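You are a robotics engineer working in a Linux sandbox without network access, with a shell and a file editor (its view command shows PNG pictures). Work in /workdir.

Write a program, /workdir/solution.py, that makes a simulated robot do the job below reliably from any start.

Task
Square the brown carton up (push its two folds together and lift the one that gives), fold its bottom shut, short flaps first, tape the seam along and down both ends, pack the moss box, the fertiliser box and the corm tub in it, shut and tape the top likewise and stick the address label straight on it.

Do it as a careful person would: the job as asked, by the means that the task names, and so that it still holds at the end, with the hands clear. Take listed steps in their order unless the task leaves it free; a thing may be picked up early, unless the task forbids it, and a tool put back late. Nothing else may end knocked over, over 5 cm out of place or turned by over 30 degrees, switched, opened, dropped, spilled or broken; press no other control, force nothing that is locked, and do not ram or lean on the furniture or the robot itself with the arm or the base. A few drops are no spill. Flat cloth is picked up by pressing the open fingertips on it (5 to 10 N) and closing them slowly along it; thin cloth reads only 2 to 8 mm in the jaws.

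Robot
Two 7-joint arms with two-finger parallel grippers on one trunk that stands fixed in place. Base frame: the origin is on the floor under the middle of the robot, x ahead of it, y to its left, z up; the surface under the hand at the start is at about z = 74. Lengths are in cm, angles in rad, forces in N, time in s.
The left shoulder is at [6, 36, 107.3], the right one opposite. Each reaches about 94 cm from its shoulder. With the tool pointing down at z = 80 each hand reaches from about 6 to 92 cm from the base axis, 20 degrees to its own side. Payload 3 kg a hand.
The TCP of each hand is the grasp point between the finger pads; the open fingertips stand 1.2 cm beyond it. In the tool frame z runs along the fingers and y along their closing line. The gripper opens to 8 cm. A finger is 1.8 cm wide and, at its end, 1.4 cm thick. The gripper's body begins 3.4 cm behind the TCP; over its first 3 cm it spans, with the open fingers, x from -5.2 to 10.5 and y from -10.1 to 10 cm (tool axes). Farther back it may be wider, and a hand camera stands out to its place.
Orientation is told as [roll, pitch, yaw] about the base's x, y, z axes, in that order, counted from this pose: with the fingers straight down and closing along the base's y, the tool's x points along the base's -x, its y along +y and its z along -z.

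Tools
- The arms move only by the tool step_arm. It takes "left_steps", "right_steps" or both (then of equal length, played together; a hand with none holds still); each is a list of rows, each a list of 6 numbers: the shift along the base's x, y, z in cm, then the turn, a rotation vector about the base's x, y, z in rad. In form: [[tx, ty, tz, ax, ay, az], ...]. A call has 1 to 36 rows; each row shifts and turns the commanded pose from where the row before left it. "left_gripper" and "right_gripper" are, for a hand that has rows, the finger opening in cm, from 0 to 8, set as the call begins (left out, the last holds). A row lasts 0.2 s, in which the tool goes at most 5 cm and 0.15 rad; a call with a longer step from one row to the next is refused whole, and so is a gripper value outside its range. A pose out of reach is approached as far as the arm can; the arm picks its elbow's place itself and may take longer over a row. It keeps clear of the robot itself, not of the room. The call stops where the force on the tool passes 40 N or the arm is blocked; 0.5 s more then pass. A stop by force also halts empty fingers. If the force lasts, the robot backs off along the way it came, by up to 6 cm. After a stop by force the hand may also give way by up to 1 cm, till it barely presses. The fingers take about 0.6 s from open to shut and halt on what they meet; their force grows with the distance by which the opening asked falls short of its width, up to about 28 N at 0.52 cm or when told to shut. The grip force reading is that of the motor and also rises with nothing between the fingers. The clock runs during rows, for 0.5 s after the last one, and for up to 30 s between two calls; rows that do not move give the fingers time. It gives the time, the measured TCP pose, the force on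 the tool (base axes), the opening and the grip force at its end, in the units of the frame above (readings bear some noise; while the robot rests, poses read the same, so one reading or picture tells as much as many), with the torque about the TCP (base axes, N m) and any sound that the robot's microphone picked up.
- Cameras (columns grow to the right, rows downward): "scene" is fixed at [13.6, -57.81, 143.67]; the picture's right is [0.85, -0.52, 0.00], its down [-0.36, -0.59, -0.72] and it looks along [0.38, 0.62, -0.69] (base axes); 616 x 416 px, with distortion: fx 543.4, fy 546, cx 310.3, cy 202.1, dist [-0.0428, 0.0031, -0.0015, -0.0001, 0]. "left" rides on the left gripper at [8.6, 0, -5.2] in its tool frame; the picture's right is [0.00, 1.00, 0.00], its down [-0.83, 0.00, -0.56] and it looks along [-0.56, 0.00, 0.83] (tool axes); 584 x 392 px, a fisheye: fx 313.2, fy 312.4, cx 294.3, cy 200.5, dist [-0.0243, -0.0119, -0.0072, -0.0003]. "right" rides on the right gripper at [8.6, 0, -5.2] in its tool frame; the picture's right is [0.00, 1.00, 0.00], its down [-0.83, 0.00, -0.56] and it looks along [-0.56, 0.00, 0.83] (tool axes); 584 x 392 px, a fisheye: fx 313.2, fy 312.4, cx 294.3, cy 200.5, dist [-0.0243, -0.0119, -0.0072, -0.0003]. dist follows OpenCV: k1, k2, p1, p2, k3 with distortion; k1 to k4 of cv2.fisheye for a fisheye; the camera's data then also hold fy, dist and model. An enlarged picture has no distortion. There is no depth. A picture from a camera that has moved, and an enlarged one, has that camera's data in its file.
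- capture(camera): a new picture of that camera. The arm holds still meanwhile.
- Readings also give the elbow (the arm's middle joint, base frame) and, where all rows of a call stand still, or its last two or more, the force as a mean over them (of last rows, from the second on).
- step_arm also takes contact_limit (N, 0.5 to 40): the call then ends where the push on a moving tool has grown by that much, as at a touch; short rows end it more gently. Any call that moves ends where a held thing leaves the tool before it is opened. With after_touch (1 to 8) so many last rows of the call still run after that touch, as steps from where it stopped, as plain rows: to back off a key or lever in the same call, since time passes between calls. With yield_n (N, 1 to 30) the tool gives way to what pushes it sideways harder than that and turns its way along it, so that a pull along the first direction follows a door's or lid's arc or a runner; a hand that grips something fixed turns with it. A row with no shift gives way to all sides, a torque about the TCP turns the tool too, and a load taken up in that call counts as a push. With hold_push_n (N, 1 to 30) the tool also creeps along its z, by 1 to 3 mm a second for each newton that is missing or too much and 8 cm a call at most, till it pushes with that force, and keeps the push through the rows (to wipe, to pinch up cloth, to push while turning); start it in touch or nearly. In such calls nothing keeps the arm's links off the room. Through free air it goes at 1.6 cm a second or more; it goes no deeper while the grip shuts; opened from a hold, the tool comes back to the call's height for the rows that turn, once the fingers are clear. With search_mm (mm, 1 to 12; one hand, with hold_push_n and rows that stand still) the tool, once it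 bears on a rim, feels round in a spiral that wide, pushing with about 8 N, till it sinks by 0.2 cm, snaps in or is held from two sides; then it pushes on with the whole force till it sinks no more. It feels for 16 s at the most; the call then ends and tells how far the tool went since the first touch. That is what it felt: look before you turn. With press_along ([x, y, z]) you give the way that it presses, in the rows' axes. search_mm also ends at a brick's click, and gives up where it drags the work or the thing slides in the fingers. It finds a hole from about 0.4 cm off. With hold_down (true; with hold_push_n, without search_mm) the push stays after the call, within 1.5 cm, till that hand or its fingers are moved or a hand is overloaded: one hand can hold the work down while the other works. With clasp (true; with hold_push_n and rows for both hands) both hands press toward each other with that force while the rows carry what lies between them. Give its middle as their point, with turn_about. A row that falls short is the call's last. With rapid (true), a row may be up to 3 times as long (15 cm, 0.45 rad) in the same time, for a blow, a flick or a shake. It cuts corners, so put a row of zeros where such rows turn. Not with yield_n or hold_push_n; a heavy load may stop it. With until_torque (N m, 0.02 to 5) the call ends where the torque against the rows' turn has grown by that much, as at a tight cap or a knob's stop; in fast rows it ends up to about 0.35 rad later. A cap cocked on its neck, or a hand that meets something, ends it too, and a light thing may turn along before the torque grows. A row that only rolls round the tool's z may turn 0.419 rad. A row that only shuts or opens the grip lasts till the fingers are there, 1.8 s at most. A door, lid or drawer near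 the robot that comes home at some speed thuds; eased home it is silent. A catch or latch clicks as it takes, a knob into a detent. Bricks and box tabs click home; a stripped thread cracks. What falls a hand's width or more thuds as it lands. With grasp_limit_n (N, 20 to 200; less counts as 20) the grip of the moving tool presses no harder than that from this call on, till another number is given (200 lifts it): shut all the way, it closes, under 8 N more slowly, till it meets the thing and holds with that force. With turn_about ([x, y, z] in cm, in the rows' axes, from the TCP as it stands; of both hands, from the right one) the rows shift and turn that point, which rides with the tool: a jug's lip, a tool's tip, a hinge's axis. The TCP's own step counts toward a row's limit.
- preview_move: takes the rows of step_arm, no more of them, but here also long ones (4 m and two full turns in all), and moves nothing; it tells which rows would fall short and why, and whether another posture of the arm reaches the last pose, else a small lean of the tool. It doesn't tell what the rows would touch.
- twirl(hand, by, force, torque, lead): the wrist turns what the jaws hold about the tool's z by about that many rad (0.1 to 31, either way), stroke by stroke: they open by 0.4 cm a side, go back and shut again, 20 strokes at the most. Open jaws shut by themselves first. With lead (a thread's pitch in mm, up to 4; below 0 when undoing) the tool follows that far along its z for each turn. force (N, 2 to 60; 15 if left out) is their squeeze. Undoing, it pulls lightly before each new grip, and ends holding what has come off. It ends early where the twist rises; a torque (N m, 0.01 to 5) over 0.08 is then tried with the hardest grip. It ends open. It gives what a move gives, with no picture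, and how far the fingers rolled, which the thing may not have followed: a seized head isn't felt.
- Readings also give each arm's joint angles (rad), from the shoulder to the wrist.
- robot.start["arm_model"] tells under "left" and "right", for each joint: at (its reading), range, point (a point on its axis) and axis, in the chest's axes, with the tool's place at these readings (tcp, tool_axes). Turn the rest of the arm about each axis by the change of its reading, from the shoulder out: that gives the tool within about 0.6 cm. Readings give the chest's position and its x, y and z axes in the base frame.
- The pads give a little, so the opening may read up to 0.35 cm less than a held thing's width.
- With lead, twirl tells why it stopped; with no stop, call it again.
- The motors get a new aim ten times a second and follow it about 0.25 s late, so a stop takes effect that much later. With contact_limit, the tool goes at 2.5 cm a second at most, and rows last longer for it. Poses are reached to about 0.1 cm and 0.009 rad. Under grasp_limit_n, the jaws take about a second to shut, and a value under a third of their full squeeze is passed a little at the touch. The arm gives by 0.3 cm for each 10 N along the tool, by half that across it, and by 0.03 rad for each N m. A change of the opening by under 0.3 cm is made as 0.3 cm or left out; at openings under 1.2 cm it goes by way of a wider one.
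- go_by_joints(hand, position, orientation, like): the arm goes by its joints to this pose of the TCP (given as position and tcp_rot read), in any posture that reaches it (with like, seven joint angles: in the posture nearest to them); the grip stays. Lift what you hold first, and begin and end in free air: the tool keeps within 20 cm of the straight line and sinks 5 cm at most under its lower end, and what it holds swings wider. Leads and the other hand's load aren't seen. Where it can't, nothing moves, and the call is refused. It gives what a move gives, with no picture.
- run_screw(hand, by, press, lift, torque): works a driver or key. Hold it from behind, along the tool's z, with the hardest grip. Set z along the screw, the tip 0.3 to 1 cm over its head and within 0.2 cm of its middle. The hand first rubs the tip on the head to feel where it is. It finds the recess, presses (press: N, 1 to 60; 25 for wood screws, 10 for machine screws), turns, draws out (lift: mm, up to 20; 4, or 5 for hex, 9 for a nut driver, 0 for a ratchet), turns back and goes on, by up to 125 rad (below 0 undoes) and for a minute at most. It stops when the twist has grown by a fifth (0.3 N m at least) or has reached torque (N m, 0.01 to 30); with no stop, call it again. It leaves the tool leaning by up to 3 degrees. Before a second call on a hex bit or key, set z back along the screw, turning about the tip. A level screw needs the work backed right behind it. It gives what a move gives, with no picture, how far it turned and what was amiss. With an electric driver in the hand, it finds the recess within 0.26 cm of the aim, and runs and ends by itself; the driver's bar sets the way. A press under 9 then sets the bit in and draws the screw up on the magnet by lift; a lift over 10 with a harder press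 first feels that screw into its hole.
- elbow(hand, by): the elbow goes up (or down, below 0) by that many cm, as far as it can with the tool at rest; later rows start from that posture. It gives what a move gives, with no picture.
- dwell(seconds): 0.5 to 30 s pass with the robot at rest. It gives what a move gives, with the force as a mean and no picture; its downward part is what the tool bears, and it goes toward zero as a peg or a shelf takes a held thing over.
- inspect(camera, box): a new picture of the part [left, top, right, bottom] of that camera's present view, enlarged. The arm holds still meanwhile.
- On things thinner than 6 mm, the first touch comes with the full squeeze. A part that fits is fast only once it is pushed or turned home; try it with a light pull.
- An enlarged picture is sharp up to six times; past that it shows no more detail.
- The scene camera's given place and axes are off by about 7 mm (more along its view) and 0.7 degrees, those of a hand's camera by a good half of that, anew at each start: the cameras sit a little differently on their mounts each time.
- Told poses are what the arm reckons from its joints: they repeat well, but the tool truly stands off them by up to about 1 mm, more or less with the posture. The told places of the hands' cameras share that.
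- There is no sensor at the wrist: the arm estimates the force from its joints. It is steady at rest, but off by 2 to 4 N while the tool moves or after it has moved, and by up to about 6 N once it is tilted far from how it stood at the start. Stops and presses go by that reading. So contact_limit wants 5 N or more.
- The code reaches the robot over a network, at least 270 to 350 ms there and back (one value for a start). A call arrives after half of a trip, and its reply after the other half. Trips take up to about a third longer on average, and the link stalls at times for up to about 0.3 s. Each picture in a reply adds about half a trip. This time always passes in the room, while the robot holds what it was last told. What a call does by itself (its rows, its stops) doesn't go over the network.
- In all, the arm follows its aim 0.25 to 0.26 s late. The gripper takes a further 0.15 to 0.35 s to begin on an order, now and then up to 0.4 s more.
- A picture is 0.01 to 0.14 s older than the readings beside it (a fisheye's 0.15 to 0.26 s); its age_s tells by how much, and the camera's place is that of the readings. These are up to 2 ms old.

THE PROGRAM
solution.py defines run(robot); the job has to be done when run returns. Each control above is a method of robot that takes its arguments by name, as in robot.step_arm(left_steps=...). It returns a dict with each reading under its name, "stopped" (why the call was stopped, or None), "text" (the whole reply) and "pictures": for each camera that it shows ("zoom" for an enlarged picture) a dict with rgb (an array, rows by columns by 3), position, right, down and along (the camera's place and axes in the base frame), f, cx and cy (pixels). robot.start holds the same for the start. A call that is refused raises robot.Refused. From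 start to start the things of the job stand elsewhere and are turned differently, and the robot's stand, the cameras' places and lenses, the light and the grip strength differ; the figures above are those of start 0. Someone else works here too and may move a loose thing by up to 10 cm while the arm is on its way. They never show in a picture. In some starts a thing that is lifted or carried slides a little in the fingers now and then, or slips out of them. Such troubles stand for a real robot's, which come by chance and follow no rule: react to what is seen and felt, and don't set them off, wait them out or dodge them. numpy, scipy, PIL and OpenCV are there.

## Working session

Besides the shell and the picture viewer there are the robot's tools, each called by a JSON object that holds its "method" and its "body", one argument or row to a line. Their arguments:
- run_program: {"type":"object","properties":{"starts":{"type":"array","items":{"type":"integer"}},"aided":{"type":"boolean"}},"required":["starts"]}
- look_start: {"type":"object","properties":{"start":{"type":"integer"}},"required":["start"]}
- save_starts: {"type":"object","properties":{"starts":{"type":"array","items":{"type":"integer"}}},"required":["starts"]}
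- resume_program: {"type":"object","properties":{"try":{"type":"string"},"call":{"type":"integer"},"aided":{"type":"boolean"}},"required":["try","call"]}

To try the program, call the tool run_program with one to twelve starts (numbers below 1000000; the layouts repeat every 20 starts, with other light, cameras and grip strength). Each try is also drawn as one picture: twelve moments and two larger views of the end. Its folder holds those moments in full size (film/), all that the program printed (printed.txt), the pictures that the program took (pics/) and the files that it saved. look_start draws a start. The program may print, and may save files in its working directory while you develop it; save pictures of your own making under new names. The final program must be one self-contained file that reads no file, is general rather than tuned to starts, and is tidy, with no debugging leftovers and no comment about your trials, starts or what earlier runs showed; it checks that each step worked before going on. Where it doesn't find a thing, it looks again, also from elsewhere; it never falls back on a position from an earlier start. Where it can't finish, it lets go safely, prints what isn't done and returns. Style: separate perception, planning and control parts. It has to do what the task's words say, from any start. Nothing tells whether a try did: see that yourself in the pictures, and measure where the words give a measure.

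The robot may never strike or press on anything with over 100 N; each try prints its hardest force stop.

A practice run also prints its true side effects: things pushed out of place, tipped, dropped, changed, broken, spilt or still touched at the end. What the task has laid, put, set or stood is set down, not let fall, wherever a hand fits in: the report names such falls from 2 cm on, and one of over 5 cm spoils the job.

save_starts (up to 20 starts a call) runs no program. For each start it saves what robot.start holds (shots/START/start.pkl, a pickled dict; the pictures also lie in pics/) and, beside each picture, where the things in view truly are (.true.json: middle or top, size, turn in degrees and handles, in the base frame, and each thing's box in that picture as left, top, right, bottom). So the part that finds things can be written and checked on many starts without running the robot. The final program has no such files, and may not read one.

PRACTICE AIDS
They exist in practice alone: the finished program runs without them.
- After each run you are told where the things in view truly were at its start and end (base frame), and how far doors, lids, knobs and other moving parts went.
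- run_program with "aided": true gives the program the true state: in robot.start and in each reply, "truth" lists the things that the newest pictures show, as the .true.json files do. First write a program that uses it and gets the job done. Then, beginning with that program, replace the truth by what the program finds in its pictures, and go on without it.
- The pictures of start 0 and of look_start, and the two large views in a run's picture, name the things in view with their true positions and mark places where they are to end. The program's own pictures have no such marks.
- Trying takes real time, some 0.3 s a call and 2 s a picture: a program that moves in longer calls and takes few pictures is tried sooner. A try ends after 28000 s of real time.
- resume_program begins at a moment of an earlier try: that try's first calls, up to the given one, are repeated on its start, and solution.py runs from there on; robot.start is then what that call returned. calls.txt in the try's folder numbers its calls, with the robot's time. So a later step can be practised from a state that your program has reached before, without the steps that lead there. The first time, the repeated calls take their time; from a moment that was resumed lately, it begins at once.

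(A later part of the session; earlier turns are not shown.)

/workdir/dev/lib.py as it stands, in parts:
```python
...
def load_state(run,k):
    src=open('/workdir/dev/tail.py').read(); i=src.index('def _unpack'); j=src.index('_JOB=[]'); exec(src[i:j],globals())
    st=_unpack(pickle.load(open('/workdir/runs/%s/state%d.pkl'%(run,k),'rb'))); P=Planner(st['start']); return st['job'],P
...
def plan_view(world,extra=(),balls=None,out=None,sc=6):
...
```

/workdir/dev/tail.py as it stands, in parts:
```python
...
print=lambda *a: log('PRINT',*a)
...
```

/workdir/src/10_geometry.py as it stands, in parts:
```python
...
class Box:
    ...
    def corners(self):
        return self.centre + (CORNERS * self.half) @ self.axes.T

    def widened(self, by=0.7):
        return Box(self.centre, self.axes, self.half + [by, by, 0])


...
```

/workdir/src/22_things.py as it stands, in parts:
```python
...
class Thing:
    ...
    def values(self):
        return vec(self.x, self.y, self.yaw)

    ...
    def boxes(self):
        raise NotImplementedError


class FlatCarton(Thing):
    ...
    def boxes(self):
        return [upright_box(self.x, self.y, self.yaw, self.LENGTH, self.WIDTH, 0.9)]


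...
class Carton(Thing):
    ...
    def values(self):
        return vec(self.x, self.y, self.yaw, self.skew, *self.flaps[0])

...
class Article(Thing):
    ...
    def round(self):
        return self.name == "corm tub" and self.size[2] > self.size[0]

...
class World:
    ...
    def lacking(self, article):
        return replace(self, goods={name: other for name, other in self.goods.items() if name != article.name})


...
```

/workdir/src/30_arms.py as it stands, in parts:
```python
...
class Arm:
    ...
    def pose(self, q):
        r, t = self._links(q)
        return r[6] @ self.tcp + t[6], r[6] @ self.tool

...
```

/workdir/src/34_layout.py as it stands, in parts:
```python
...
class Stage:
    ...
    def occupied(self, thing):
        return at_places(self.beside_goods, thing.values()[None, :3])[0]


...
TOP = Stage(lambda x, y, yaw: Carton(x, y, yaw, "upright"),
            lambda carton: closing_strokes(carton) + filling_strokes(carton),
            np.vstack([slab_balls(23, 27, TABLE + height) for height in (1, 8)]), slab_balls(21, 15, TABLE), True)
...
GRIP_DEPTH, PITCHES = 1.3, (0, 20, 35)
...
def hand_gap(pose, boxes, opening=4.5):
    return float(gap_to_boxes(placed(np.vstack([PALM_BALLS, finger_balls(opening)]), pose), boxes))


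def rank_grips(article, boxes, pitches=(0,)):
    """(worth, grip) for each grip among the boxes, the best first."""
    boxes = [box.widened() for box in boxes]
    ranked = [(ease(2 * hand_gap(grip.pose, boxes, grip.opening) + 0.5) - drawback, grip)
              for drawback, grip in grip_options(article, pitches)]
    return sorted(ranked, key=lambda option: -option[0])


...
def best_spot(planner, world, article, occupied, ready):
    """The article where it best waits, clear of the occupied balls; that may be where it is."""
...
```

```bash
cd /workdir; awk '/STEP 10/{n++} n==1||n>=3' runs/093_start173/log.txt | grep -vE "capt|views_round|park:" | sed 's/ F([^)]*)//' | cut -c1-120 | awk 'NR<=12 || (NR>=18 && NR<=50) || NR>=78' | head -75; sed -n 311,345p src/34_layout.py
```

```text
STEP 10 pack the moss box call 327 t=783
  #328 go_b travel:28 L(51.2 13.1 85.0) o5.02 q(0.2 0.5 0.2 2.0 0.3 1.2 0.5)
  FIT Article moss (45.6 11.8 13.4) v1 ERR -0.02 -0.04 0.4 | z76.0 tilt0
  #330 step close_in:118 L(48.4 12.4 81.0) o6.91
  #331 step close_in:119 L(46.2 11.8 77.7) o6.91
  #332 step take:130 L(46.2 11.8 77.7) o4.37
  #333 step take:137 L(47.3 12.2 79.3) o4.37
  #334 step take:138 L(51.1 13.1 85.1) o4.37
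PRINT Trouble while trying to pack the moss box: no grip can be reached.
  #335 step get_clear:664 L(52.6 13.4 88.2) o4.37
  #336 step get_clear:664 L(54.2 13.8 96.6) o4.37
  #337 step get_clear:664 L(54.2 13.8 106.6) o4.37
  FIT Carton  (52.2 -17.4 -101.3 0.0 1.1 -0.4 -54.8 -55.9) v4 ERR 0.04 -0.13 0.2 | z78.7 w88 T0,0,-58,-56 B90,90,90,90
STEP 10 pack the moss box call 377 t=902
  #378 go_b travel:28 L(49.1 12.5 86.3) o5.69 q(0.2 0.3 0.2 2.2 0.2 0.9 0.5)
  FIT Article moss (45.8 11.7 13.4) v1 ERR -0.07 -0.11 0.4 | z76.0 tilt0
  #380 step close_in:118 L(47.5 12.2 81.6) o6.88
  #381 step close_in:119 L(46.1 11.8 77.8) o6.88
  #382 step take:130 L(46.1 11.8 77.8) o4.36
  #383 step take:137 L(46.8 12.0 79.8) o4.36
  #384 step take:138 L(49.1 12.6 86.3) o4.36
  #385 go_b travel:28 L(68.5 16.7 92.0) o4.36 q(0.4 0.5 -0.1 1.8 0.3 0.8 1.1)
  #386 go_b travel:28 L(71.0 -1.6 86.3) o4.36 q(0.6 0.8 -0.1 1.4 0.6 0.8 1.7)
  #387 step set_down:151 L(71.1 -4.3 80.0) o4.37
  #388 step set_down:152 L(71.1 -4.3 80.0) o4.37 STOP stopped in row 2 (left hand): the force on the tool changed by as 
  #389 step let_go_of:144 L(71.1 -4.3 79.8) o5.69
  #390 step set_down:155 L(71.0 -1.6 86.2) o5.69
  #391 go_b travel:28 L(75.5 -6.6 104.3) o5.69 q(0.4 0.8 0.2 1.0 -0.2 1.1 -0.4)
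  #392 go_b travel:28 L(71.0 -5.1 86.9) o5.69 q(0.4 1.0 0.3 1.1 -0.3 1.1 -0.9)
  MOVED moss box (45.8 11.8 76.0) -> (71.0 -3.6 76.0)
  FIT Article moss (71.0 -4.4 96.9) v1 ERR -0.78 0.13 -0.1 | z76.0 tilt0
  #394 step close_in:118 L(70.9 -4.4 81.9) o6.88
  #395 step close_in:119 L(71.0 -4.4 79.2) o6.88 STOP stopped in row 8 (left hand): the force on the tool changed by as 
  #396 step close_in:121 L(70.9 -4.4 86.8) o6.88
  #397 go_b travel:28 L(74.5 -1.8 99.3) o6.88 q(0.6 0.8 -0.2 1.1 0.2 1.1 0.2)
  #398 go_b travel:28 L(70.9 -4.4 86.9) o6.88 q(1.1 1.2 -1.1 1.1 1.0 1.3 1.9)
  MOVED moss box (71.0 -3.6 76.0) -> (65.4 -9.0 76.0)
  FIT Article moss (36.1 15.6 133.1) v1 ERR 37.99 4.53 37.1 | z76.0 tilt0
  #400 go_b travel:28 L(68.2 24.8 93.6) o6.88 q(0.6 0.4 -0.5 2.0 0.6 0.7 0.6)
  #401 go_b travel:28 L(36.1 15.7 86.9) o6.88 q(0.3 -0.1 0.3 2.8 0.1 0.4 -0.3)
  FIT Article moss None v1 ERR 37.99 4.53 37.1 | z76.0 tilt0
  #403 go_b look_for_article:85 L(26.0 19.3 103.2) o6.88 q(0.4 -0.9 0.3 2.9 0.3 1.3 0.1)
  FIT Article moss (66.2 -8.4 130.0) v1 ERR -0.05 -1.04 34.0 | z76.0 tilt0
  #405 go_b look_for_article:88 L(58.9 -17.2 94.2) o6.88 q(0.9 0.8 -0.1 1.2 -0.1 1.1 1.7)
  #407 go_b look_for_article:88 L(68.1 0.2 97.4) o6.88 q(0.3 0.6 0.2 1.6 -0.1 0.9 -0.0)
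  #437 step take:132 L(63.5 -7.0 83.4) o6.44
PRINT Trouble while trying to pack the moss box: the moss box is not in the jaws.
  #438 step get_clear:664 L(63.7 -7.1 86.8) o6.44
  #439 step get_clear:664 L(63.9 -7.4 95.8) o6.44
  #440 step get_clear:664 L(63.9 -7.3 105.8) o6.44
  FIT Carton  (46.6 -20.2 -86.0 0.0 -1.1 1.9 -52.9 -57.0) v4 ERR 0.20 -0.12 0.6 | z78.7 w88 T0,0,-58,-56 B90,90,90,90
  #451 go_b travel:28 L(46.8 -23.2 100.0) o6.44 q(0.7 0.6 0.3 1.4 -0.2 1.2 -0.4)
  SHARE green 0.00
  #453 go_b travel:28 L(46.4 -18.1 98.9) o6.44 q(1.3 0.7 -0.5 1.4 0.3 1.4 0.4)
  #454 go_b travel:28 L(52.1 -10.3 93.7) o6.44 q(1.4 0.9 -1.0 1.4 0.7 1.5 1.0)
  #455 go_b travel:28 L(55.7 -9.3 101.3) o6.44 q(1.7 1.1 -1.5 1.5 1.1 1.6 1.6)
  #456 go_b travel:28 L(46.3 -17.2 100.0) o6.44 q(1.9 1.3 -1.6 1.6 1.3 1.6 2.0)
  SHARE green 0.00
  #458 go_b look_for_article:85 L(60.7 10.1 96.2) o6.44 q(1.1 0.7 -0.9 1.6 0.7 1.6 1.2)
  #459 go_b look_for_article:85 L(53.3 -3.2 103.3) o6.44 q(0.4 0.3 0.4 1.8 -0.1 1.2 0.4)
  FIT Article moss (65.4 -9.2 96.2) v1 ERR -0.24 0.04 0.2 | z76.0 tilt0
  #461 go_b look_for_article:88 L(58.0 -18.1 94.2) o6.44 q(0.9 0.8 -0.1 1.2 -0.0 1.1 1.7)
  #463 go_b look_for_article:88 L(61.4 1.5 94.3) o6.44 q(0.3 0.4 0.3 1.9 -0.1 0.8 -0.6)
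  FIT Article moss (65.3 -9.2 95.6) v3 ERR -0.17 0.10 -0.4 | z76.0 tilt0
STEP 10 pack the moss box call 464 t=1086
  #465 go_b travel:28 L(64.8 -3.4 85.1) o6.44 q(0.4 0.7 0.2 1.8 0.9 0.5 1.4)
  FIT Article moss (65.3 -9.0 96.2) v1 ERR -0.00 0.11 0.2 | z76.0 tilt0
  #467 step close_in:118 L(65.0 -6.0 81.0) o6.95
  #468 step close_in:119 L(65.2 -8.3 77.7) o6.95
  #469 step take:130 L(65.2 -8.3 77.7) o4.37
  #470 step take:137 L(65.1 -7.2 79.3) o4.37
  #471 step take:138 L(64.6 -3.1 85.1) o4.37
  #472 go_b travel:28 L(71.1 -7.6 100.8) o3.26 q(0.5 0.6 0.1 1.6 0.7 0.4 0.3) STOP stopped (left hand): the held thing l
PRINT Trouble while trying to pack the moss box: a move was stopped: stopped (left hand): the held thing left the tool; 
  #473 step get_clear:664 L(70.3 -6.2 103.6) o0.00
def clearance_worth(article, occupied):
    return ease(2 * float(gap_to_boxes(occupied, [article.boxes()[0].widened()])))


def best_spot(planner, world, article, occupied, ready):
    """The article where it best waits, clear of the occupied balls; that may be where it is."""
    low, boxes = occupied[occupied[:, 2] - occupied[:, 3] < article.top + 2], world.lacking(article).boxes()
    staying = clearance_worth(article, low) + packing_worth(world.having(article), ready)
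    moving = grip_worth(article, boxes, PITCHES) - 1.5 if article.name in world.goods else 0.0
    if staying > moving + packing_worth(world.lacking(article), ready):
        return article
    places = spots_for(planner, world, article)
    scores = vec(*[clearance_worth(article.moved(place), low) for place in places])
    scores += moving - np.linalg.norm(places[:, :2] - article.values()[:2], axis=1) / 40

    def correction(place):
        return grip_worth(article.moved(place), boxes) + packing_worth(world.having(article.moved(place)), ready)
    worth, place = best_place(places, scores, correction, 150)
    return article.moved(place) if worth > staying else article


def clearing_moves(planner, world, occupied, ready):
    """The goods that have to be set aside, at their new spots, in the order that leaves them the most room."""
    plans = []
    for order in permutations(world.goods.values()):
        state, moves = world, []
        for article in order:
            spot = best_spot(planner, state, article, occupied, ready)
            if spot is not article:
                state, moves = state.having(spot), moves + [spot]
        worth = packing_worth(state, ready) + sum(clearance_worth(article, occupied) for article in state.goods.values())
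        plans.append((worth - len(moves), -len(plans), moves))
        if worth > -4:
            break
    return max(plans)[-1]
```

```bash
cd /workdir; grep -n "def load_state" -A12 dev/lib.py; grep -n "def why" -A14 dev/lib.py; grep -n "def plan_view" -A3 dev/lib.py; sed -n 1,249p src/30_arms.py
```

```text
75:def load_state(run,k):
76-    src=open('/workdir/dev/tail.py').read(); i=src.index('def _unpack'); j=src.index('_JOB=[]'); exec(src[i:j],globals())
77-    st=_unpack(pickle.load(open('/workdir/runs/%s/state%d.pkl'%(run,k),'rb'))); P=Planner(st['start']); return st['job'],P
78-def qlog(run,n):
79-    l=[l for l in open('/workdir/runs/%s/log.txt'%run) if l.startswith('  #%d '%n)][0]; return vec(*map(float,l.split('q(')[1].split(')')[0].split()))
80-def tilef(files,cols=2,sc=1): tile([cv2.imread(f)[:,:,::-1] for f in files],cols,sc)
81-def plan_view(world,extra=(),balls=None,out=None,sc=6):
82-    im=np.full((int(70*sc),int(110*sc),3),255,np.uint8); px=lambda p:np.c_[(45-p[:,1])*sc,(90-p[:,0])*sc].astype(np.int32)
83-    g=level_grid(np.arange(20,90,1.),np.arange(-65,45,1.),0).reshape(-1,3)
84-    for p in px(g[world.bench.inside(g)>0]): cv2.circle(im,tuple(map(int,p)),1,(200,200,200),-1)
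85-    if balls is not None:
86-        for b in balls[balls[:,2]-balls[:,3]<80]: cv2.circle(im,tuple(map(int,px(b[None])[0])),max(1,int(b[3]*sc)),(255,200,120),-1)
87-    for b in world.boxes(): cv2.polylines(im,[cv2.convexHull(px(b.corners()))],True,(0,0,0))
22:def why(P,hand,poses,seed,partner):
23-    arm=P.arms[hand]; q=vec(*seed)
24-    for pose in poses:
25-        q=arm.solve(pose,q)
26-        if q is None: print('   none'); return
27-        b=P.balls(hand,q)
28-        def am(a,c,o1=0,o2=0):
29-            d=np.linalg.norm(a[:,None,:3]-c[None,:,:3],axis=2)-a[:,None,3]-c[None,:,3]; i,j=np.unravel_index(d.argmin(),d.shape); return '%.1f(%d,%d)'%(d.min(),i+o1,j+o2)
30-        print('   ',q,'room %.2f'%arm.room(q),am(b[24:],b[:9],24),am(b[24:40],b[9:17],24,9),am(b[43:],b[9:19],43,9),am(b[12:],P.pedestals,12),'arms',am(b,partner) if partner is not None else '')
31:def whyg(P,g):
32-    partner=None
33-    for s in g:
34-        P.load[s.hand]=s.load; P.opening[s.hand]=5; print(s.posture)
35-        why(P,s.hand,s.poses,POSTURE[s.posture],partner)
36-        q,m=P.follow(s.hand,s.poses,vec(*POSTURE[s.posture]),partner)
37-        partner=None if q is None else P.balls(s.hand,q[0])
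38-class Run:
39-    def __init__(s,name):
40-        s.d=d='/workdir/runs/'+name; D=pickle.load(open(d+'/data.pkl','rb')); s.fits=D['fits']; s.mounts,s.tables=D['eyes']; s.shots={x['n']:x for x in D['shots']}
41-    def view(s,n):
42-        x=s.shots[n]; pic=dict(x['picture'],rgb=np.ascontiguousarray(cv2.imread(s.d+'/s%d.png'%n)[:,:,::-1]))
43-        sh=Shot(x['hand'],pic,x['tool'],x['opening'],x['partner']); sh.truth=x['truth']; return View(sh,s.mounts[sh.hand],s.tables[sh.hand])
44-def overlay(v,things=(),colour=None):
45-    im=v.shot.picture['rgb'].copy()
81:def plan_view(world,extra=(),balls=None,out=None,sc=6):
82-    im=np.full((int(70*sc),int(110*sc),3),255,np.uint8); px=lambda p:np.c_[(45-p[:,1])*sc,(90-p[:,0])*sc].astype(np.int32)
83-    g=level_grid(np.arange(20,90,1.),np.arange(-65,45,1.),0).reshape(-1,3)
84-    for p in px(g[world.bench.inside(g)>0]): cv2.circle(im,tuple(map(int,p)),1,(200,200,200),-1)
# ======================================================================================
# Planning: the arms
# ======================================================================================

PALM_BALLS = np.array(
    row_of_balls((0, -8.2, -5.6), (0, 8.2, -5.6), 2.1, 9)
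    + row_of_balls((0, -7.1, -8), (0, 7.1, -8), 3.1, 7)
    + row_of_balls((0, 0, -21.7), (0, 0, -13.7), 4.8, 3)
    + [[9.3, 0, -6.3, 2.3], [5.5, 0, -7.5, 1.2], [-3.5, 0, -7.4, 2.6]])
NO_LOAD = np.zeros((0, 4))
FOREARM, WRIST, PALM, FLANGE, CAMERA = 9, 17, 24, 40, 43  # where these parts begin in an arm's list of balls
STRAIGHT_ELBOW = 0.55  # rad


def finger_balls(opening):
    return np.array([ball for side in (-1, 1) for ball in (
        [0, side * (opening / 2 + 0.7), 0.2, 1.1], [0, side * (opening / 2 + 2.0), -2.2, 1.5])])


def placed(balls, pose):
    return np.c_[pose[0] + balls[:, :3] @ pose[1].T, balls[:, 3]]


class Arm:
    """Kinematics and outline (as balls) of one arm, from the joint axes that the robot reports."""

    def __init__(self, model, chest, chest_axes):
        frame = np.array(chest_axes, float).T
        self.zero = np.array(model["at"])
        self.low, self.high = np.array(model["range"]).T
        self.points = np.array(model["point"]) @ frame.T + chest
        self.axes = np.array([unit(frame @ axis) for axis in model["axis"]])
        self.tcp = frame @ np.array(model["tcp"]) + chest
        self.tool = squared_up(frame @ np.array(model["tool_axes"]).T)
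        self.cross = np.array([[[0, -z, y], [z, 0, -x], [-y, x, 0]] for x, y, z in self.axes])
        self.cross2 = self.cross @ self.cross
        shoulder, elbow, wrist, pitch = self.points[0], self.points[3], self.points[4], self.axes[5]
        fore = self.axes[4] * np.sign(self.axes[4] @ (wrist - elbow))
        links = [
            (0, row_of_balls(shoulder - 7 * self.axes[1], shoulder + 7 * self.axes[1], 7.5, 2)),
            (1, row_of_balls(shoulder, self.points[2], 6, 5)[1:]),
            (2, row_of_balls(elbow - 5 * self.axes[3], elbow + 5 * self.axes[3], 6, 3)),
            (3, row_of_balls(wrist - 38.4 * fore, wrist - 22.4 * fore, 5.8, 4)),
            (4, row_of_balls(wrist - 20 * fore + 4 * pitch, wrist + 8.5 * pitch, 3.8, 6)),
            (4, row_of_balls(wrist, wrist + 6 * pitch, 5.3, 2)),
            (5, row_of_balls(wrist, self.tcp - 20.7 * self.tool[:, 2], 5.2, 3))]
        self.link_of_ball = np.array([link for link, balls in links for _ in balls])
        self.link_balls = np.array([ball for _, balls in links for ball in balls])
        self.pedestal = np.array(row_of_balls(shoulder - 28 * Z, shoulder, 8, 5))

    def _links(self, q):
        change = np.asarray(q) - self.zero
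        turns = np.eye(3) + np.sin(change)[:, None, None] * self.cross
        turns += (1 - np.cos(change))[:, None, None] * self.cross2
        rotations, shifts = np.zeros((7, 3, 3)), np.zeros((7, 3))
        r, t = np.eye(3), np.zeros(3)
        for i in range(7):
            pivot = r @ self.points[i] + t
            r = r @ turns[i]
            t = pivot - r @ self.points[i]
            rotations[i], shifts[i] = r, t
        return rotations, shifts

    def pose(self, q):
        r, t = self._links(q)
        return r[6] @ self.tcp + t[6], r[6] @ self.tool

    def balls(self, q, tool_balls):
        r, t = self._links(q)
        link = self.link_of_ball
        centres = np.einsum("nij,nj->ni", r[link], self.link_balls[:, :3]) + t[link]
        tool = placed(tool_balls, (r[6] @ self.tcp + t[6], r[6] @ self.tool))
        return np.vstack([np.c_[centres, self.link_balls[:, 3]], tool])

    def room(self, q):
        """How far the nearest joint is from its limit, in rad."""
        return float(np.minimum(q - self.low, self.high - q).min())

    def solve(self, pose, q, steps=40):
        """Joint angles near q for the pose, kept off the joint limits; None if there are none."""
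        q = np.array(q, float)
        middle, half = (self.low + self.high) / 2, (self.high - self.low) / 2
        for step in range(steps + 1):
            r, t = self._links(q)
            tcp = r[6] @ self.tcp + t[6]
            error = np.r_[(pose[0] - tcp) / 30, turn_between(r[6] @ self.tool, pose[1])]
            if step == steps or (step > 3 and np.linalg.norm(error) < 1e-3):
                break
            axes = np.einsum("nij,nj->ni", r, self.axes)
            levers = tcp - np.einsum("nij,nj->ni", r, self.points) - t
            jacobian = np.vstack([np.cross(axes, levers).T / 30, axes.T])
            used = (q - middle) / half
            weighted = jacobian / (1 + 20 * used ** 8)
            inverse = weighted.T @ np.linalg.inv(weighted @ jacobian.T + 1e-4 * np.eye(6))
            drift = -0.08 * used ** 5 * (step < steps - 6)
            change = inverse @ (error - jacobian @ drift) + drift
            q += change * min(1.0, 0.4 / (np.abs(change).max() + 1e-9))
            q = np.clip(q, self.low + 0.05, self.high - 0.05)
        return q if np.linalg.norm(error) < 0.005 else None


class Planner:
    """Finds postures and collision-free joint paths among boxes and the other arm."""

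    def __init__(self, start):
        self.arms = {hand: Arm(start["arm_model"][hand], vec(*start["chest position"]), start["chest axes"])
                     for hand in HANDS}
        self.pedestals = np.vstack([arm.pedestal for arm in self.arms.values()])
        self.boxes = []
        self.load = {hand: NO_LOAD for hand in HANDS}
        self.opening = {hand: 8.0 for hand in HANDS}
        self.random = np.random.default_rng(0)

    def tool_balls(self, hand):
        return np.vstack([PALM_BALLS, finger_balls(self.opening[hand]), self.load[hand]])

    def balls(self, hand, q):
        return self.arms[hand].balls(q, self.tool_balls(hand))

    def body_gap(self, balls, partner):
        """Spare distance of an arm from itself, the pedestals and the other arm."""
        gaps = [gap_between(balls[PALM:], balls[:FOREARM]) - 1, gap_between(balls[PALM:FLANGE], balls[FOREARM:WRIST]),
                gap_between(balls[CAMERA:], balls[FOREARM:WRIST + 2]), gap_between(balls[FOREARM + 3:], self.pedestals) - 2]
        if partner is not None:
            gaps.append(gap_between(balls, partner) - 2)
        return min(gaps)

    def gap(self, hand, q, partner):
        """Room round the arm; its own body is better known than the things, so less counts for more there."""
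        balls = self.balls(hand, q)
        over_table = (balls[:, 2] - balls[:, 3]).min() - TABLE
        return min(self.body_gap(balls, partner) + 1.7, over_table, float(gap_to_boxes(balls[FOREARM:], self.boxes)))

    def follow(self, hand, poses, seed, partner=None):
        """Joint angles at each of the poses, and how comfortably the arm goes through them."""
        arm, track, merit = self.arms[hand], [], 9.0
        for pose in poses:
            q = arm.solve(pose, track[-1] if track else seed)
            if q is None or (track and np.abs(q - track[-1]).max() > 1.3):
                return None, -99.0
            balls = self.balls(hand, q)
            around = float(gap_to_boxes(balls[FOREARM:PALM], self.boxes))
            over_table = (balls[:PALM, 2] - balls[:PALM, 3]).min() - TABLE
            unstretched = 8 * (q[3] - STRAIGHT_ELBOW)
            merit = min(merit, 12 * arm.room(q) - 1, unstretched, self.body_gap(balls, None), around - 1, over_table - 1)
            if partner is not None:
                merit = min(merit, max(gap_between(balls, partner) - 2, 0.0 if track else -99.0))
            track.append(q)
        return track, merit

    def postures(self, hand, poses, seeds, partner):
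        """Postures for starting on the poses, the best first; the given seeds are preferred."""
        arm, found = self.arms[hand], []
        for rank in range(len(seeds) + 24):
            if rank < len(seeds):
                seed, bonus = seeds[rank], 1.0
            else:
                seed, bonus = seeds[0] + self.random.normal(0, 0.15 + 0.04 * rank, 7), 0.0
            track, merit = self.follow(hand, poses, np.clip(seed, arm.low + 0.1, arm.high - 0.1), partner)
            if merit > -2:
                found.append((min(merit, 2.0) + bonus - 0.5 * np.linalg.norm(track[0] - seeds[0]), rank, track[0]))
                if merit > 2:
                    break
        return [q for _, _, q in sorted(found, key=lambda item: item[:2], reverse=True)]

    def route(self, hand, start, goal, partner, margin):
        """Corners of a joint path that keeps the margin wherever its two ends allow it."""
        arm = self.arms[hand]
        start_gap, goal_gap = self.gap(hand, start, partner), self.gap(hand, goal, partner)

        def free(a, b):
            count = int(np.abs(b - a).max() / 0.06) + 2
            for k in self.random.permutation(count):
                q = a + (b - a) * k / (count - 1)
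                needed = min(margin, start_gap - 0.3 + 4 * np.abs(q - start).max(),
                             goal_gap - 0.3 + 4 * np.abs(q - goal).max())
                if self.gap(hand, q, partner) < needed:
                    return False
            return True

        if free(start, goal):
            return [start, goal]
        vias = [start + (goal - start) * self.random.uniform(0, 1)
                + self.random.normal(0, self.random.uniform(0.1, 0.8), 7) for _ in range(400)]
        vias = [np.clip(q, arm.low + 0.2, arm.high - 0.2) for q in vias]
        raised = [arm.solve(shifted(arm.pose(q), up * Z), q) for q in (start, goal) for up in (6, 12, 20)]
        vias += [q for q in raised if q is not None]
        vias.sort(key=lambda q: np.linalg.norm(q - start) + np.linalg.norm(q - goal))
        heads, tails = [], []
        for q in vias:
            if self.gap(hand, q, partner) < margin:
                continue
            from_start, to_goal = free(start, q), free(q, goal)
            if from_start and to_goal:
                return [start, q, goal]
            if from_start:
                heads.append(q)
                for tail in tails[:5]:
                    if free(q, tail):
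                        return [start, q, tail, goal]
            if to_goal:
                tails.append(q)
                for head in heads[:5]:
                    if free(head, q):
                        return [start, head, q, goal]
        return None

    def way(self, hand, start, poses, seeds, partner):
        """Joint angles to go through to the first pose, in a posture that suits the poses after it too."""
        for goal in self.postures(hand, poses, seeds, partner)[:3]:
            clear = min(self.gap(hand, goal, partner), self.body_gap(self.balls(hand, goal), partner)) > -0.5
            for margin in (4.0, 2.0) if clear else ():
                corners = self.route(hand, start, goal, partner, margin)
                if corners:
                    return [q for a, b in zip(corners, corners[1:]) for q in self.legs(hand, a, b, partner)]
        raise NoWay("no way found for the %s arm" % hand)

    def legs(self, hand, start, goal, partner):
        """Splits a straight joint move into legs that leave the robot no cause or room for a detour of its own."""
        postures = np.linspace(start, goal, 9)
        track = np.array([self.arms[hand].pose(q)[0] for q in postures])
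        swing = np.linalg.norm(track - np.linspace(track[0], track[-1], 9), axis=1).max()
        ample = min(self.body_gap(self.balls(hand, q), partner) for q in postures[1:-1]) > 4
        if swing < 12 and track[:, 2].min() > min(track[0, 2], track[-1, 2]) - 3 and (ample or np.abs(goal - start).max() < 0.4):
            return [goal]
        return self.legs(hand, start, postures[4], partner) + self.legs(hand, postures[4], goal, partner)


def view_pose(eye, target, down):
    """Tool pose that puts the hand's camera at the eye, looking at the target."""
    tool = squared_up(axes_zy(target - eye, down) @ LENS_AXES.T)
    return eye - tool @ LENS, tool


def viewpoint(target, azimuth, elevation, distance):
    """Tool pose from which the camera looks along the azimuth and down at the target."""
    eye = target + distance * (sin(elevation) * Z - cos(elevation) * heading(azimuth))
    return view_pose(eye, target, heading(azimuth) + 0.3 * Z)


def survey_viewpoints(hand):
    """Five views of this hand's half of the bench; the last is the farthest out of the other hand's way."""
    views = [((50, 7, 116), (48, 10, 74), -30), ((42, 14, 112), (66, 4, 76), 25), ((60, 18, 114), (52, 10, 74), 70),
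             ((58, 30, 112), (62, 4, 74), -70), ((36, 28, 118), (42, 24, 74), 0)]
    sign = 1 if hand == "left" else -1
    return [view_pose(vec(*eye) * [1, sign, 1] - 10 * Y, vec(*target) * [1, sign, 1] - 10 * Y, heading(sign * yaw))
            for eye, target, yaw in views]
```

```bash
cd /workdir; cat > /tmp/t1.py <<'E'
exec(open('/workdir/dev/lib.py').read())
job,P=load_state('093_start173',10); w=job['world']; P.boxes=w.boxes()
print(w.carton, w.feeder); a=w.goods['moss box']
for g in w.goods.values(): print(g.name,g.values())
r=rank_grips(a,w.lacking(a).boxes(),PITCHES)
for s,g in r[:5]: print('%.1f'%s,g.pitch,g.pose[0].round(1),g.pose[1][:,0].round(2), 'gap %.1f'%hand_gap(g.pose,[b.widened() for b in w.lacking(a).boxes()],g.opening))
for s,g in [x for x in r if x[1].pitch==0][:3]:
    bs=[b.widened() for b in w.lacking(a).boxes()]; gs=[hand_gap(g.pose,[b],g.opening) for b in bs]; i=int(np.argmin(gs))
    print('%.1f'%s,g.pose[0].round(1),g.pose[1][:,0].round(2),'%.1f'%gs[i],bs[i].corners().mean(0).round(1))
w2=w.lacking(a); spot=best_spot(P,w2,a,TOP.occupied(w.carton),w.carton); print(spot)
for pitch in (0,20,35):
    s,g=rank_grips(spot,w2.boxes(),(pitch,))[0]; print(pitch,'%.1f'%s,g.pose[0].round(1),g.pose[1][:,0].round(2),'%.1f'%hand_gap(g.pose,w2.boxes(),g.opening))
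plan_view(w,[spot],TOP.occupied(w.carton))
E
python3 /tmp/t1.py; grep -n "def ease" -A6 src/*.py;  grep -n "def widened" -A6 src/*.py; grep -n "def best_place" -A16 src/34_layout.py; grep -n "def fit_outline" -B45 -A32 src/22_things.py
```

```text
Carton(x=np.float64(52.21875), y=np.float64(-17.363344912404564), yaw=np.float64(-101.3125), stance='upright', flaps=((np.float64(0.75), np.float64(-0.75), np.float64(-54.75), np.float64(-55.125)), (90, 90, 90, 90)), skew=np.float64(0.0)) Feeder(x=np.float64(72.375), y=np.float64(7.875), yaw=np.float64(6.9375))
moss box [45.48 11.7  13.75]
fertiliser box [54.5   5.81 86.25]
corm tub [43.    3.88  0.  ]
-4.3 35 [46.1 11.9 77.7] [-0.8  -0.19  0.57] gap -0.1
-4.5 20 [45.8 12.  77.8] [-0.93 -0.15  0.33] gap -0.1
-4.6 0 [45.4 11.9 77.9] [-0.97 -0.24  0.  ] gap -0.3
-4.7 35 [46.1 12.  77.7] [-0.81 -0.14  0.57] gap -0.0
-4.9 20 [45.8 11.9 77.8] [-0.92 -0.19  0.34] gap -0.2
-4.6 [45.4 11.9 77.9] [-0.97 -0.24  0.  ] -0.3 [43.   3.9 76.6]
-5.0 [45.4 11.9 77.9] [ 0.97  0.24 -0.  ] -0.3 [43.   3.9 76.6]
-5.4 [45.4 11.8 77.9] [-0.97 -0.24 -0.  ] -0.4 [43.   3.9 76.6]
Article(x=np.float64(71.0), y=np.float64(-5.125), yaw=np.float64(90.0), name='moss box', size=(9.5, 4.5, 4.0))
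0 -0.6 [71.  -5.1 77.9] [0. 1. 0.] 0.4
20 -7.3 [71.  -4.7 77.8] [-0.   -0.94  0.34] -0.4
35 -24.3 [71.  -4.4 77.7] [-0.   -0.82  0.57] -2.4
src/34_layout.py:177:def ease(gap):
src/34_layout.py-178-    """Worth of a gap: each cm counts for much while it is tight and for nothing once it is ample."""
src/34_layout.py-179-    return np.interp(gap, [-20, 0.3, 1.1, 3.0], [-90, -2.0, -0.35, 0.0])
src/34_layout.py-180-
src/34_layout.py-181-
src/34_layout.py-182-def choose_work_place(planner, world, stage):
src/34_layout.py-183-    places, stray = place_grid(world, np.arange(-106.0, -70, 5))
src/10_geometry.py:123:    def widened(self, by=0.7):
src/10_geometry.py-124-        return Box(self.centre, self.axes, self.half + [by, by, 0])
src/10_geometry.py-125-
src/10_geometry.py-126-
src/10_geometry.py-127-def upright_box(x, y, yaw, length, width, height, floor=TABLE):
src/10_geometry.py-128-    return Box(vec(x, y, floor + height / 2), yawed(yaw), vec(length, width, height) / 2)
src/10_geometry.py-129-
166:def best_place(places, scores, correction, trials=500):
167-    """(score, place) for the best place after a correction (never above zero) that is costly to work out."""
168-    best, top = None, -np.inf
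169-    for k in np.argsort(-scores)[:trials]:
170-        if scores[k] > top + 0.1:
171-            score = scores[k] + correction(places[k])
172-            if score > top:
173-                best, top = places[k], score
174-    return top, best
175-
176-
177-def ease(gap):
178-    """Worth of a gap: each cm counts for much while it is tight and for nothing once it is ample."""
179-    return np.interp(gap, [-20, 0.3, 1.1, 3.0], [-90, -2.0, -0.35, 0.0])
180-
181-
182-def choose_work_place(planner, world, stage):
15-        self.evidence = view.sample(view.evidence(colour), points)
16-        self.free = view.sample(view.free, points)
17-
18-    def draw(self, solids):
19-        mask = np.zeros(self.evidence.shape, np.uint8)
20-        for corners in solids:
21-            rays = (corners - self.place) @ self.axes
22-            pixels = rays[:, :2] / np.maximum(rays[:, 2:], 1.0) * self.focal + self.half
23-            cv2.fillConvexPoly(mask, cv2.convexHull((pixels * 16).astype(np.int32)), 1, shift=4)
24-        return mask
25-
26-    def score(self, solids):
27-        mask = self.draw(solids)
28-        return cv2.mean(self.evidence, mask)[0] * cv2.countNonZero(mask) * self.cell ** 2
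29-
30-    def tally(self, solids):
31-        """Seen and rightly coloured area inside the outline, and the same for a band round it."""
32-        mask = self.draw(solids)
33-        band = cv2.dilate(mask, np.ones((3, 3), np.uint8), iterations=int(1.0 / self.cell)) > mask
34-        return vec(*[(layer * region).sum() for region in (mask, band) for layer in (self.free, self.evidence > 0)],
35-                   mask.sum())
36-
37-
38-def climb(score, start, steps, rounds):
39-    """Pattern search for the highest score; the steps are halved so many times."""
40-    def explore(point, value, size):
41-        for change in np.diag(size)[size > 0]:
42-            for trial in (point + change, point - change):
43-                result = score(trial)
44-                if result > value:
45-                    point, value = trial, result
46-                    break
47-        return point, value
48-
49-    best, top = np.array(start, float), score(np.array(start, float))
50-    for size in [np.array(steps, float) / 2 ** k for k in range(rounds)]:
51-        point, value = explore(best, top, size)
52-        while value > top + 1e-3:
53-            best, top, leap = point, value, 2 * point - best
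54-            point, value = explore(leap, score(leap), size)
55-            if value <= top + 1e-3:
56-                point, value = explore(best, top, size)
57-    return best, top
58-
59-
60:def fit_outline(views, colour, guesses, reach, cover=0.7, whole=0.4):
61-    """The thing, adjusted from the best guess so that its outline matches the colour; None if none does."""
62-    def windows(things, cells):
63-        centres = np.array([np.vstack(thing.solids()).mean(axis=0) for thing in things])
64-        spread = np.linalg.norm(centres - centres.mean(axis=0), axis=1).max()
65-        return [Window(view, colour, centres.mean(axis=0), reach + spread, reach / cells) for view in views]
66-
67-    def refine(guess, start, frames, scale, rounds):
68-        def score(values):
69-            solids = guess.moved(values).solids()
70-            return sum(frame.score(solids) for frame in frames) - guess.oddness(values)
71-        return (*climb(score, start, scale * guess.steps(), rounds), guess)
72-
73-    if not views:
74-        return None
75-    frames = windows(guesses, 70)
76-    values, _, guess = max([refine(guess, guess.values(), frames, 1.0, 3) for guess in guesses], key=lambda result: result[1])
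77-    frames = windows([guess.moved(values)], 220)
78-    thing = guess.moved(refine(guess, values, frames, 0.5, 5)[0])
79-    seen, right, band, spilt, area = sum(frame.tally(thing.solids()) for frame in frames)
80-    return thing if seen > whole * area and right > cover * seen and spilt < 0.3 * band else None
81-
82-
83-def colour_spots(views, colour, z, size, near=None, within=40.0, count=2, bench=None):
84-    """Middles (x, y) of the strongest patches of a colour at that height; with a bench, only those over it."""
85-    near = vec(55.0, -10.0) if near is None else near[:2]
86-    offsets = np.arange(-within - size, within + size, 0.5)
87-    xs, ys = near[0] + offsets, near[1] + offsets
88-    grid = level_grid(xs, ys, z)
89-    strength = cv2.GaussianBlur(colour_map(views, colour, grid), (0, 0), size / 1.5)
90-    if bench:
91-        strength[bench.inside(grid) < 0.5] = -9
92-    strength[np.maximum.outer(np.abs(offsets), np.abs(offsets)) > within] = -9
```

View /tmp/a.png

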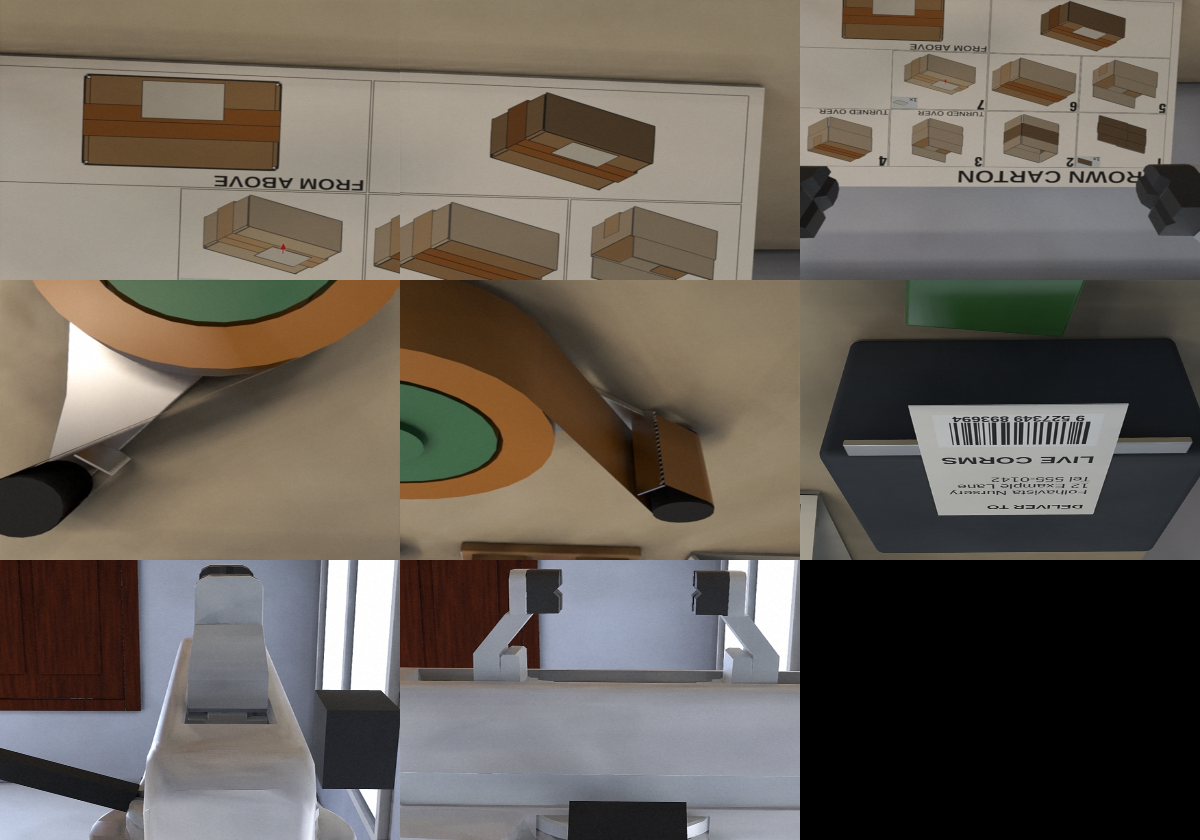

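```bash
cd /workdir; echo 172; awk '/STEP 11/,/STEP 12/' runs/093_start172/log.txt | grep -E "FIT Art|MOVED|STOP|PRINT|take:1|set_down|pack:3" | sed 's/ F([^)]*)//; s/STOP.*/STOP/' | cut -c1-100 | head -44; echo 174; awk '/STEP 2 /,/STEP 3 /' runs/093_start174/log.txt | grep -E "FIT|MOVED|STOP|PRINT|open_out|slide" | sed 's/ o[0-9.]*//g; s/STOP.*/STOP/' | cut -c1-125 | head -40; echo 175;  awk '/STEP 14 /,/STEP 15 /' runs/093_start175/log.txt | grep -B5 -m1 STOP | cut -c1-125
```

```text
172
  FIT Article fert (73.0 -1.0 90.0) v1 ERR 0.18 0.10 0.0 | z75.5 tilt0
  #334 step close_in:119 L(73.0 -1.1 78.3) o6.37 STOP
  MOVED fertiliser box (73.1 -1.2 75.5) -> (66.6 -2.9 75.5)
  FIT Article fert None v1 ERR 1.88 -6.40 0.0 | z75.5 tilt0
  FIT Article fert (66.8 -2.9 90.3) v1 ERR 0.04 -0.16 0.3 | z75.5 tilt0
  FIT Article fert (66.8 -2.9 90.0) v3 ERR -0.04 -0.18 0.0 | z75.5 tilt0
  FIT Article fert (66.6 -2.8 90.0) v1 ERR 0.07 0.03 0.0 | z75.5 tilt0
  #352 step take:130 L(66.8 -2.4 76.9) o4.20
  #353 step take:137 L(67.2 -1.7 78.5) o4.20
  #354 step take:138 L(68.6 0.7 85.0) o4.20
  #356 step set_down:151 L(73.1 0.9 79.0) o3.92
  #357 step set_down:152 L(73.1 0.9 79.0) o3.92 STOP
  #359 step set_down:155 L(73.1 3.3 85.2) o5.21
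  MOVED fertiliser box (66.6 -2.9 75.5) -> (73.1 1.8 75.5)
  FIT Article fert (73.0 2.0 91.6) v1 ERR 0.17 0.13 -0.4 | z75.5 tilt0
  FIT Article fert (73.0 2.0 91.6) v1 ERR 0.17 0.13 -0.4 | z75.5 tilt0
  #367 step close_in:119 L(72.9 1.9 77.1) o6.44 STOP
  FIT Article fert (73.1 -2.2 91.6) v1 ERR -3.96 0.06 -0.4 | z75.5 tilt0
  FIT Article fert (72.9 1.8 91.6) v1 ERR 0.02 0.23 -0.4 | z75.5 tilt0
  FIT Article fert (73.1 -2.1 91.6) v1 ERR -3.91 0.06 -0.4 | z75.5 tilt0
  FIT Article fert (72.9 1.8 91.6) v1 ERR -0.00 0.18 -0.4 | z75.5 tilt0
  FIT Article fert (73.2 -2.1 92.2) v1 ERR -3.87 0.06 0.2 | z75.5 tilt0
  FIT Article fert (72.9 1.8 91.9) v1 ERR 0.04 0.17 -0.1 | z75.5 tilt0
PRINT Trouble while trying to pack the fertiliser box: the jaws could not be set round the fertilise
  FIT Article fert (72.9 2.0 91.2) v1 ERR 0.18 0.15 -0.8 | z75.5 tilt0
  #403 step close_in:119 L(73.0 1.9 77.1) o6.44 STOP
  FIT Article fert (73.0 1.8 91.9) v1 ERR -0.04 0.06 -0.1 | z75.5 tilt0
  #411 step take:130 L(73.1 1.4 76.8) o3.92
  #412 step take:137 L(73.1 0.7 78.7) o3.92
  #413 step take:138 L(73.0 -1.6 85.3) o3.92
  #416 step set_down:151 L(72.9 1.0 79.1) o3.92 STOP
PRINT Trouble while trying to pack the fertiliser box: a move was stopped: stopped in row 4 (left ha
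  #423 step set_down:151 L(72.9 0.7 78.9) o3.92
  #424 step set_down:152 L(72.9 0.8 78.8) o3.95 STOP
  #426 step set_down:155 L(72.0 -1.8 85.1) o5.14
  MOVED fertiliser box (73.1 1.8 75.5) -> (72.9 -0.7 75.5)
  FIT Article fert (72.9 -0.5 90.6) v1 ERR 0.17 0.05 -0.4 | z75.5 tilt0
  FIT Article fert (72.9 -0.5 90.6) v1 ERR 0.23 0.05 -0.4 | z75.5 tilt0
  #443 step take:130 L(72.8 -0.5 76.9) o3.92
  #444 step take:137 L(72.8 -0.6 79.0) o3.92
  #445 step take:138 L(72.8 -0.6 85.9) o3.92
  #448 step pack:349 L(52.0 -15.9 92.0) o3.92
  #449 step pack:350 L(51.8 -17.0 84.3) o3.92
  #450 step pack:351 L(51.9 -17.0 81.8) o3.92
174
  MOVED corm tub (32.1 -3.0 76.6) -> (37.1 8.2 76.6)
  FIT FlatCarton  (41.8 -29.4 -54.8) v2 
  FIT FlatCarton  (41.7 -29.2 -55.5) v2 ERR 0.04 0.03 -0.3 | z74.2 w2 T0,?,0,0 B0,0,0,0
  #62 step slide:189 L(35.5 -20.4 77.6) F(1 -2 -0) R(48.2 -38.4 77.7) F(0 -1 3)
  #63 step slide:190 L(35.4 -20.4 76.7) F(0 -2 -0) R(48.2 -38.4 76.9) F(-1 -1 2)
  #64 step slide:192 L(35.5 -20.5 76.2) F(-0 1 6) R(48.2 -38.4 76.4) F(-2 -1 10)
  #65 step slide:195 L(35.5 -20.5 76.2) F(-1 1 8) R(48.2 -38.4 76.4) F(-2 -2 10)
  #66 step slide:196 L(33.4 -7.0 76.2) F(0 -3 7) R(38.9 -28.2 76.4) F(1 -7 13)
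  #67 step slide:197 L(33.3 -6.7 85.1) F(1 -1 -0) R(38.7 -28.1 85.2) F(0 -2 2)
  FIT FlatCarton  (36.1 -17.5 -75.6) v2 
  FIT FlatCarton  (36.0 -17.5 -75.6) v2 ERR -0.00 0.04 0.5 | z74.2 w2 T0,?,0,0 B0,0,0,0
  #84 steppen_out:216 L(31.6 0.3 77.1) F(0 -1 -1) R(40.7 -35.3 77.1) F(-2 -2 4)
  #85 steppen_out:217 L(31.6 -0.2 75.3) F(0 -1 -0) R(40.6 -34.8 76.0) F(-1 -1 3) STOP
PRINT Trouble while trying to square the carton: a move was stopped: stopped in row 9 (left hand): the forcen the tool passed
  FIT FlatCarton  (36.0 -17.3 -76.0) v4 
  FIT FlatCarton  (36.1 -17.6 -75.6) v2 
  FIT FlatCarton  (36.1 -17.5 -75.8) v2 ERR -0.00 0.17 0.3 | z74.2 w2 T0,?,0,0 B0,0,0,0
  #118 steppen_out:216 L(31.5 0.3 77.0) F(0 0 -1) R(40.6 -35.4 77.2) F(2 0 2)
  #119 steppen_out:217 L(31.7 -0.5 75.3) F(1 -0 -0) R(40.5 -34.7 76.1) F(1 -3 1)
  #120 steppen_out:218 R(40.3 -34.1 76.2) F(1 -3 3) STOP
  #121 steppen_out:222 L(31.7 -0.3 75.3) F(-4 21 6) R(40.3 -34.1 76.2) F(4 -22 4)
  #122 steppen_out:223 L(31.7 -0.5 75.3) F(-5 19 6) R(40.3 -34.1 77.5) F(3 -18 2)
  #123 steppen_out:227 L(31.8 -0.6 75.3) F(-4 13 2) R(40.3 -34.1 78.6) F(2 -16 1)
  #124 steppen_out:227 L(31.8 -1.0 75.3) F(-3 13 -0) R(40.3 -34.1 80.2) F(2 -13 3)
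  #125 steppen_out:227 L(31.8 -1.3 75.3) F(-1 4 -3) R(40.3 -34.3 80.7) F(1 -8 2) STOP
PRINT Trouble while trying to square the carton: a move was stopped: stopped in row 3 (left hand): the forcen the tool passed
  FIT FlatCarton  (36.1 -18.3 -75.4) v4 
  FIT FlatCarton  (36.1 -18.2 -75.1) v2 
  FIT FlatCarton  (36.3 -18.2 -75.1) v2 ERR 0.02 0.26 0.5 | z74.2 w4 T0,?,0,0 B0,0,0,0
  #160 steppen_out:216 L(31.4 -0.5 77.2) F(-1 -1 -2) R(40.9 -36.0 77.1) F(1 -1 3)
  #161 steppen_out:217 L(31.6 -1.3 75.4) F(0 -1 -1) R(40.7 -35.2 76.1) F(-1 0 0)
  #162 steppen_out:218 R(40.5 -34.9 76.0) F(0 -1 2) STOP
  #163 steppen_out:222 L(31.6 -1.2 75.3) F(-6 19 5) R(40.5 -34.9 76.2) F(3 -19 2)
  #164 steppen_out:223 L(31.6 -1.3 75.3) F(-4 18 4) R(40.5 -34.9 77.5) F(4 -16 2)
  #165 steppen_out:227 L(31.6 -1.5 75.3) F(-3 16 1) R(40.5 -34.8 78.7) F(3 -14 4)
  #166 steppen_out:227 L(31.7 -1.9 75.3) F(-2 11 -3) R(40.5 -34.8 80.1) F(4 -11 4)
  #167 steppen_out:227 L(32.0 -2.9 75.3) F(-3 9 -3) R(40.6 -34.8 82.3) F(2 -9 4)
  #168 steppen_out:227 L(32.3 -4.0 75.7) F(-3 7 -2) R(40.6 -34.8 84.1) F(3 -9 4)
  #169 steppen_out:227 L(32.7 -5.6 75.8) F(-2 5 -2) R(40.5 -34.8 85.7) F(2 -5 3)
  #170 steppen_out:227 L(33.2 -7.2 75.8) F(-1 3 -3) R(40.5 -34.7 86.9) F(0 -4 4)
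175
  #385 step fold_long_flaps:407 L(46.9 -16.6 85.0) F(-2 2 8) o5.00
  #386 step fold_long_flaps:408 L(47.0 -16.6 84.7) F(-2 1 15) o5.00
  #387 step fold_long_flaps:411 R(53.5 -17.9 93.7) F(1 -0 -1) o7.99
  #388 step fold_long_flaps:413 R(64.5 -17.1 94.8) F(0 0 1) o5.00
  #389 step fold_long_flaps:414 R(64.5 -17.2 87.8) F(-0 -2 1) o5.00
  #390 step fold_long_flaps:415 R(56.2 -15.4 90.8) F(-2 -3 4) o5.00 STOP stopped in row 23 (right hand): the force on the too
```

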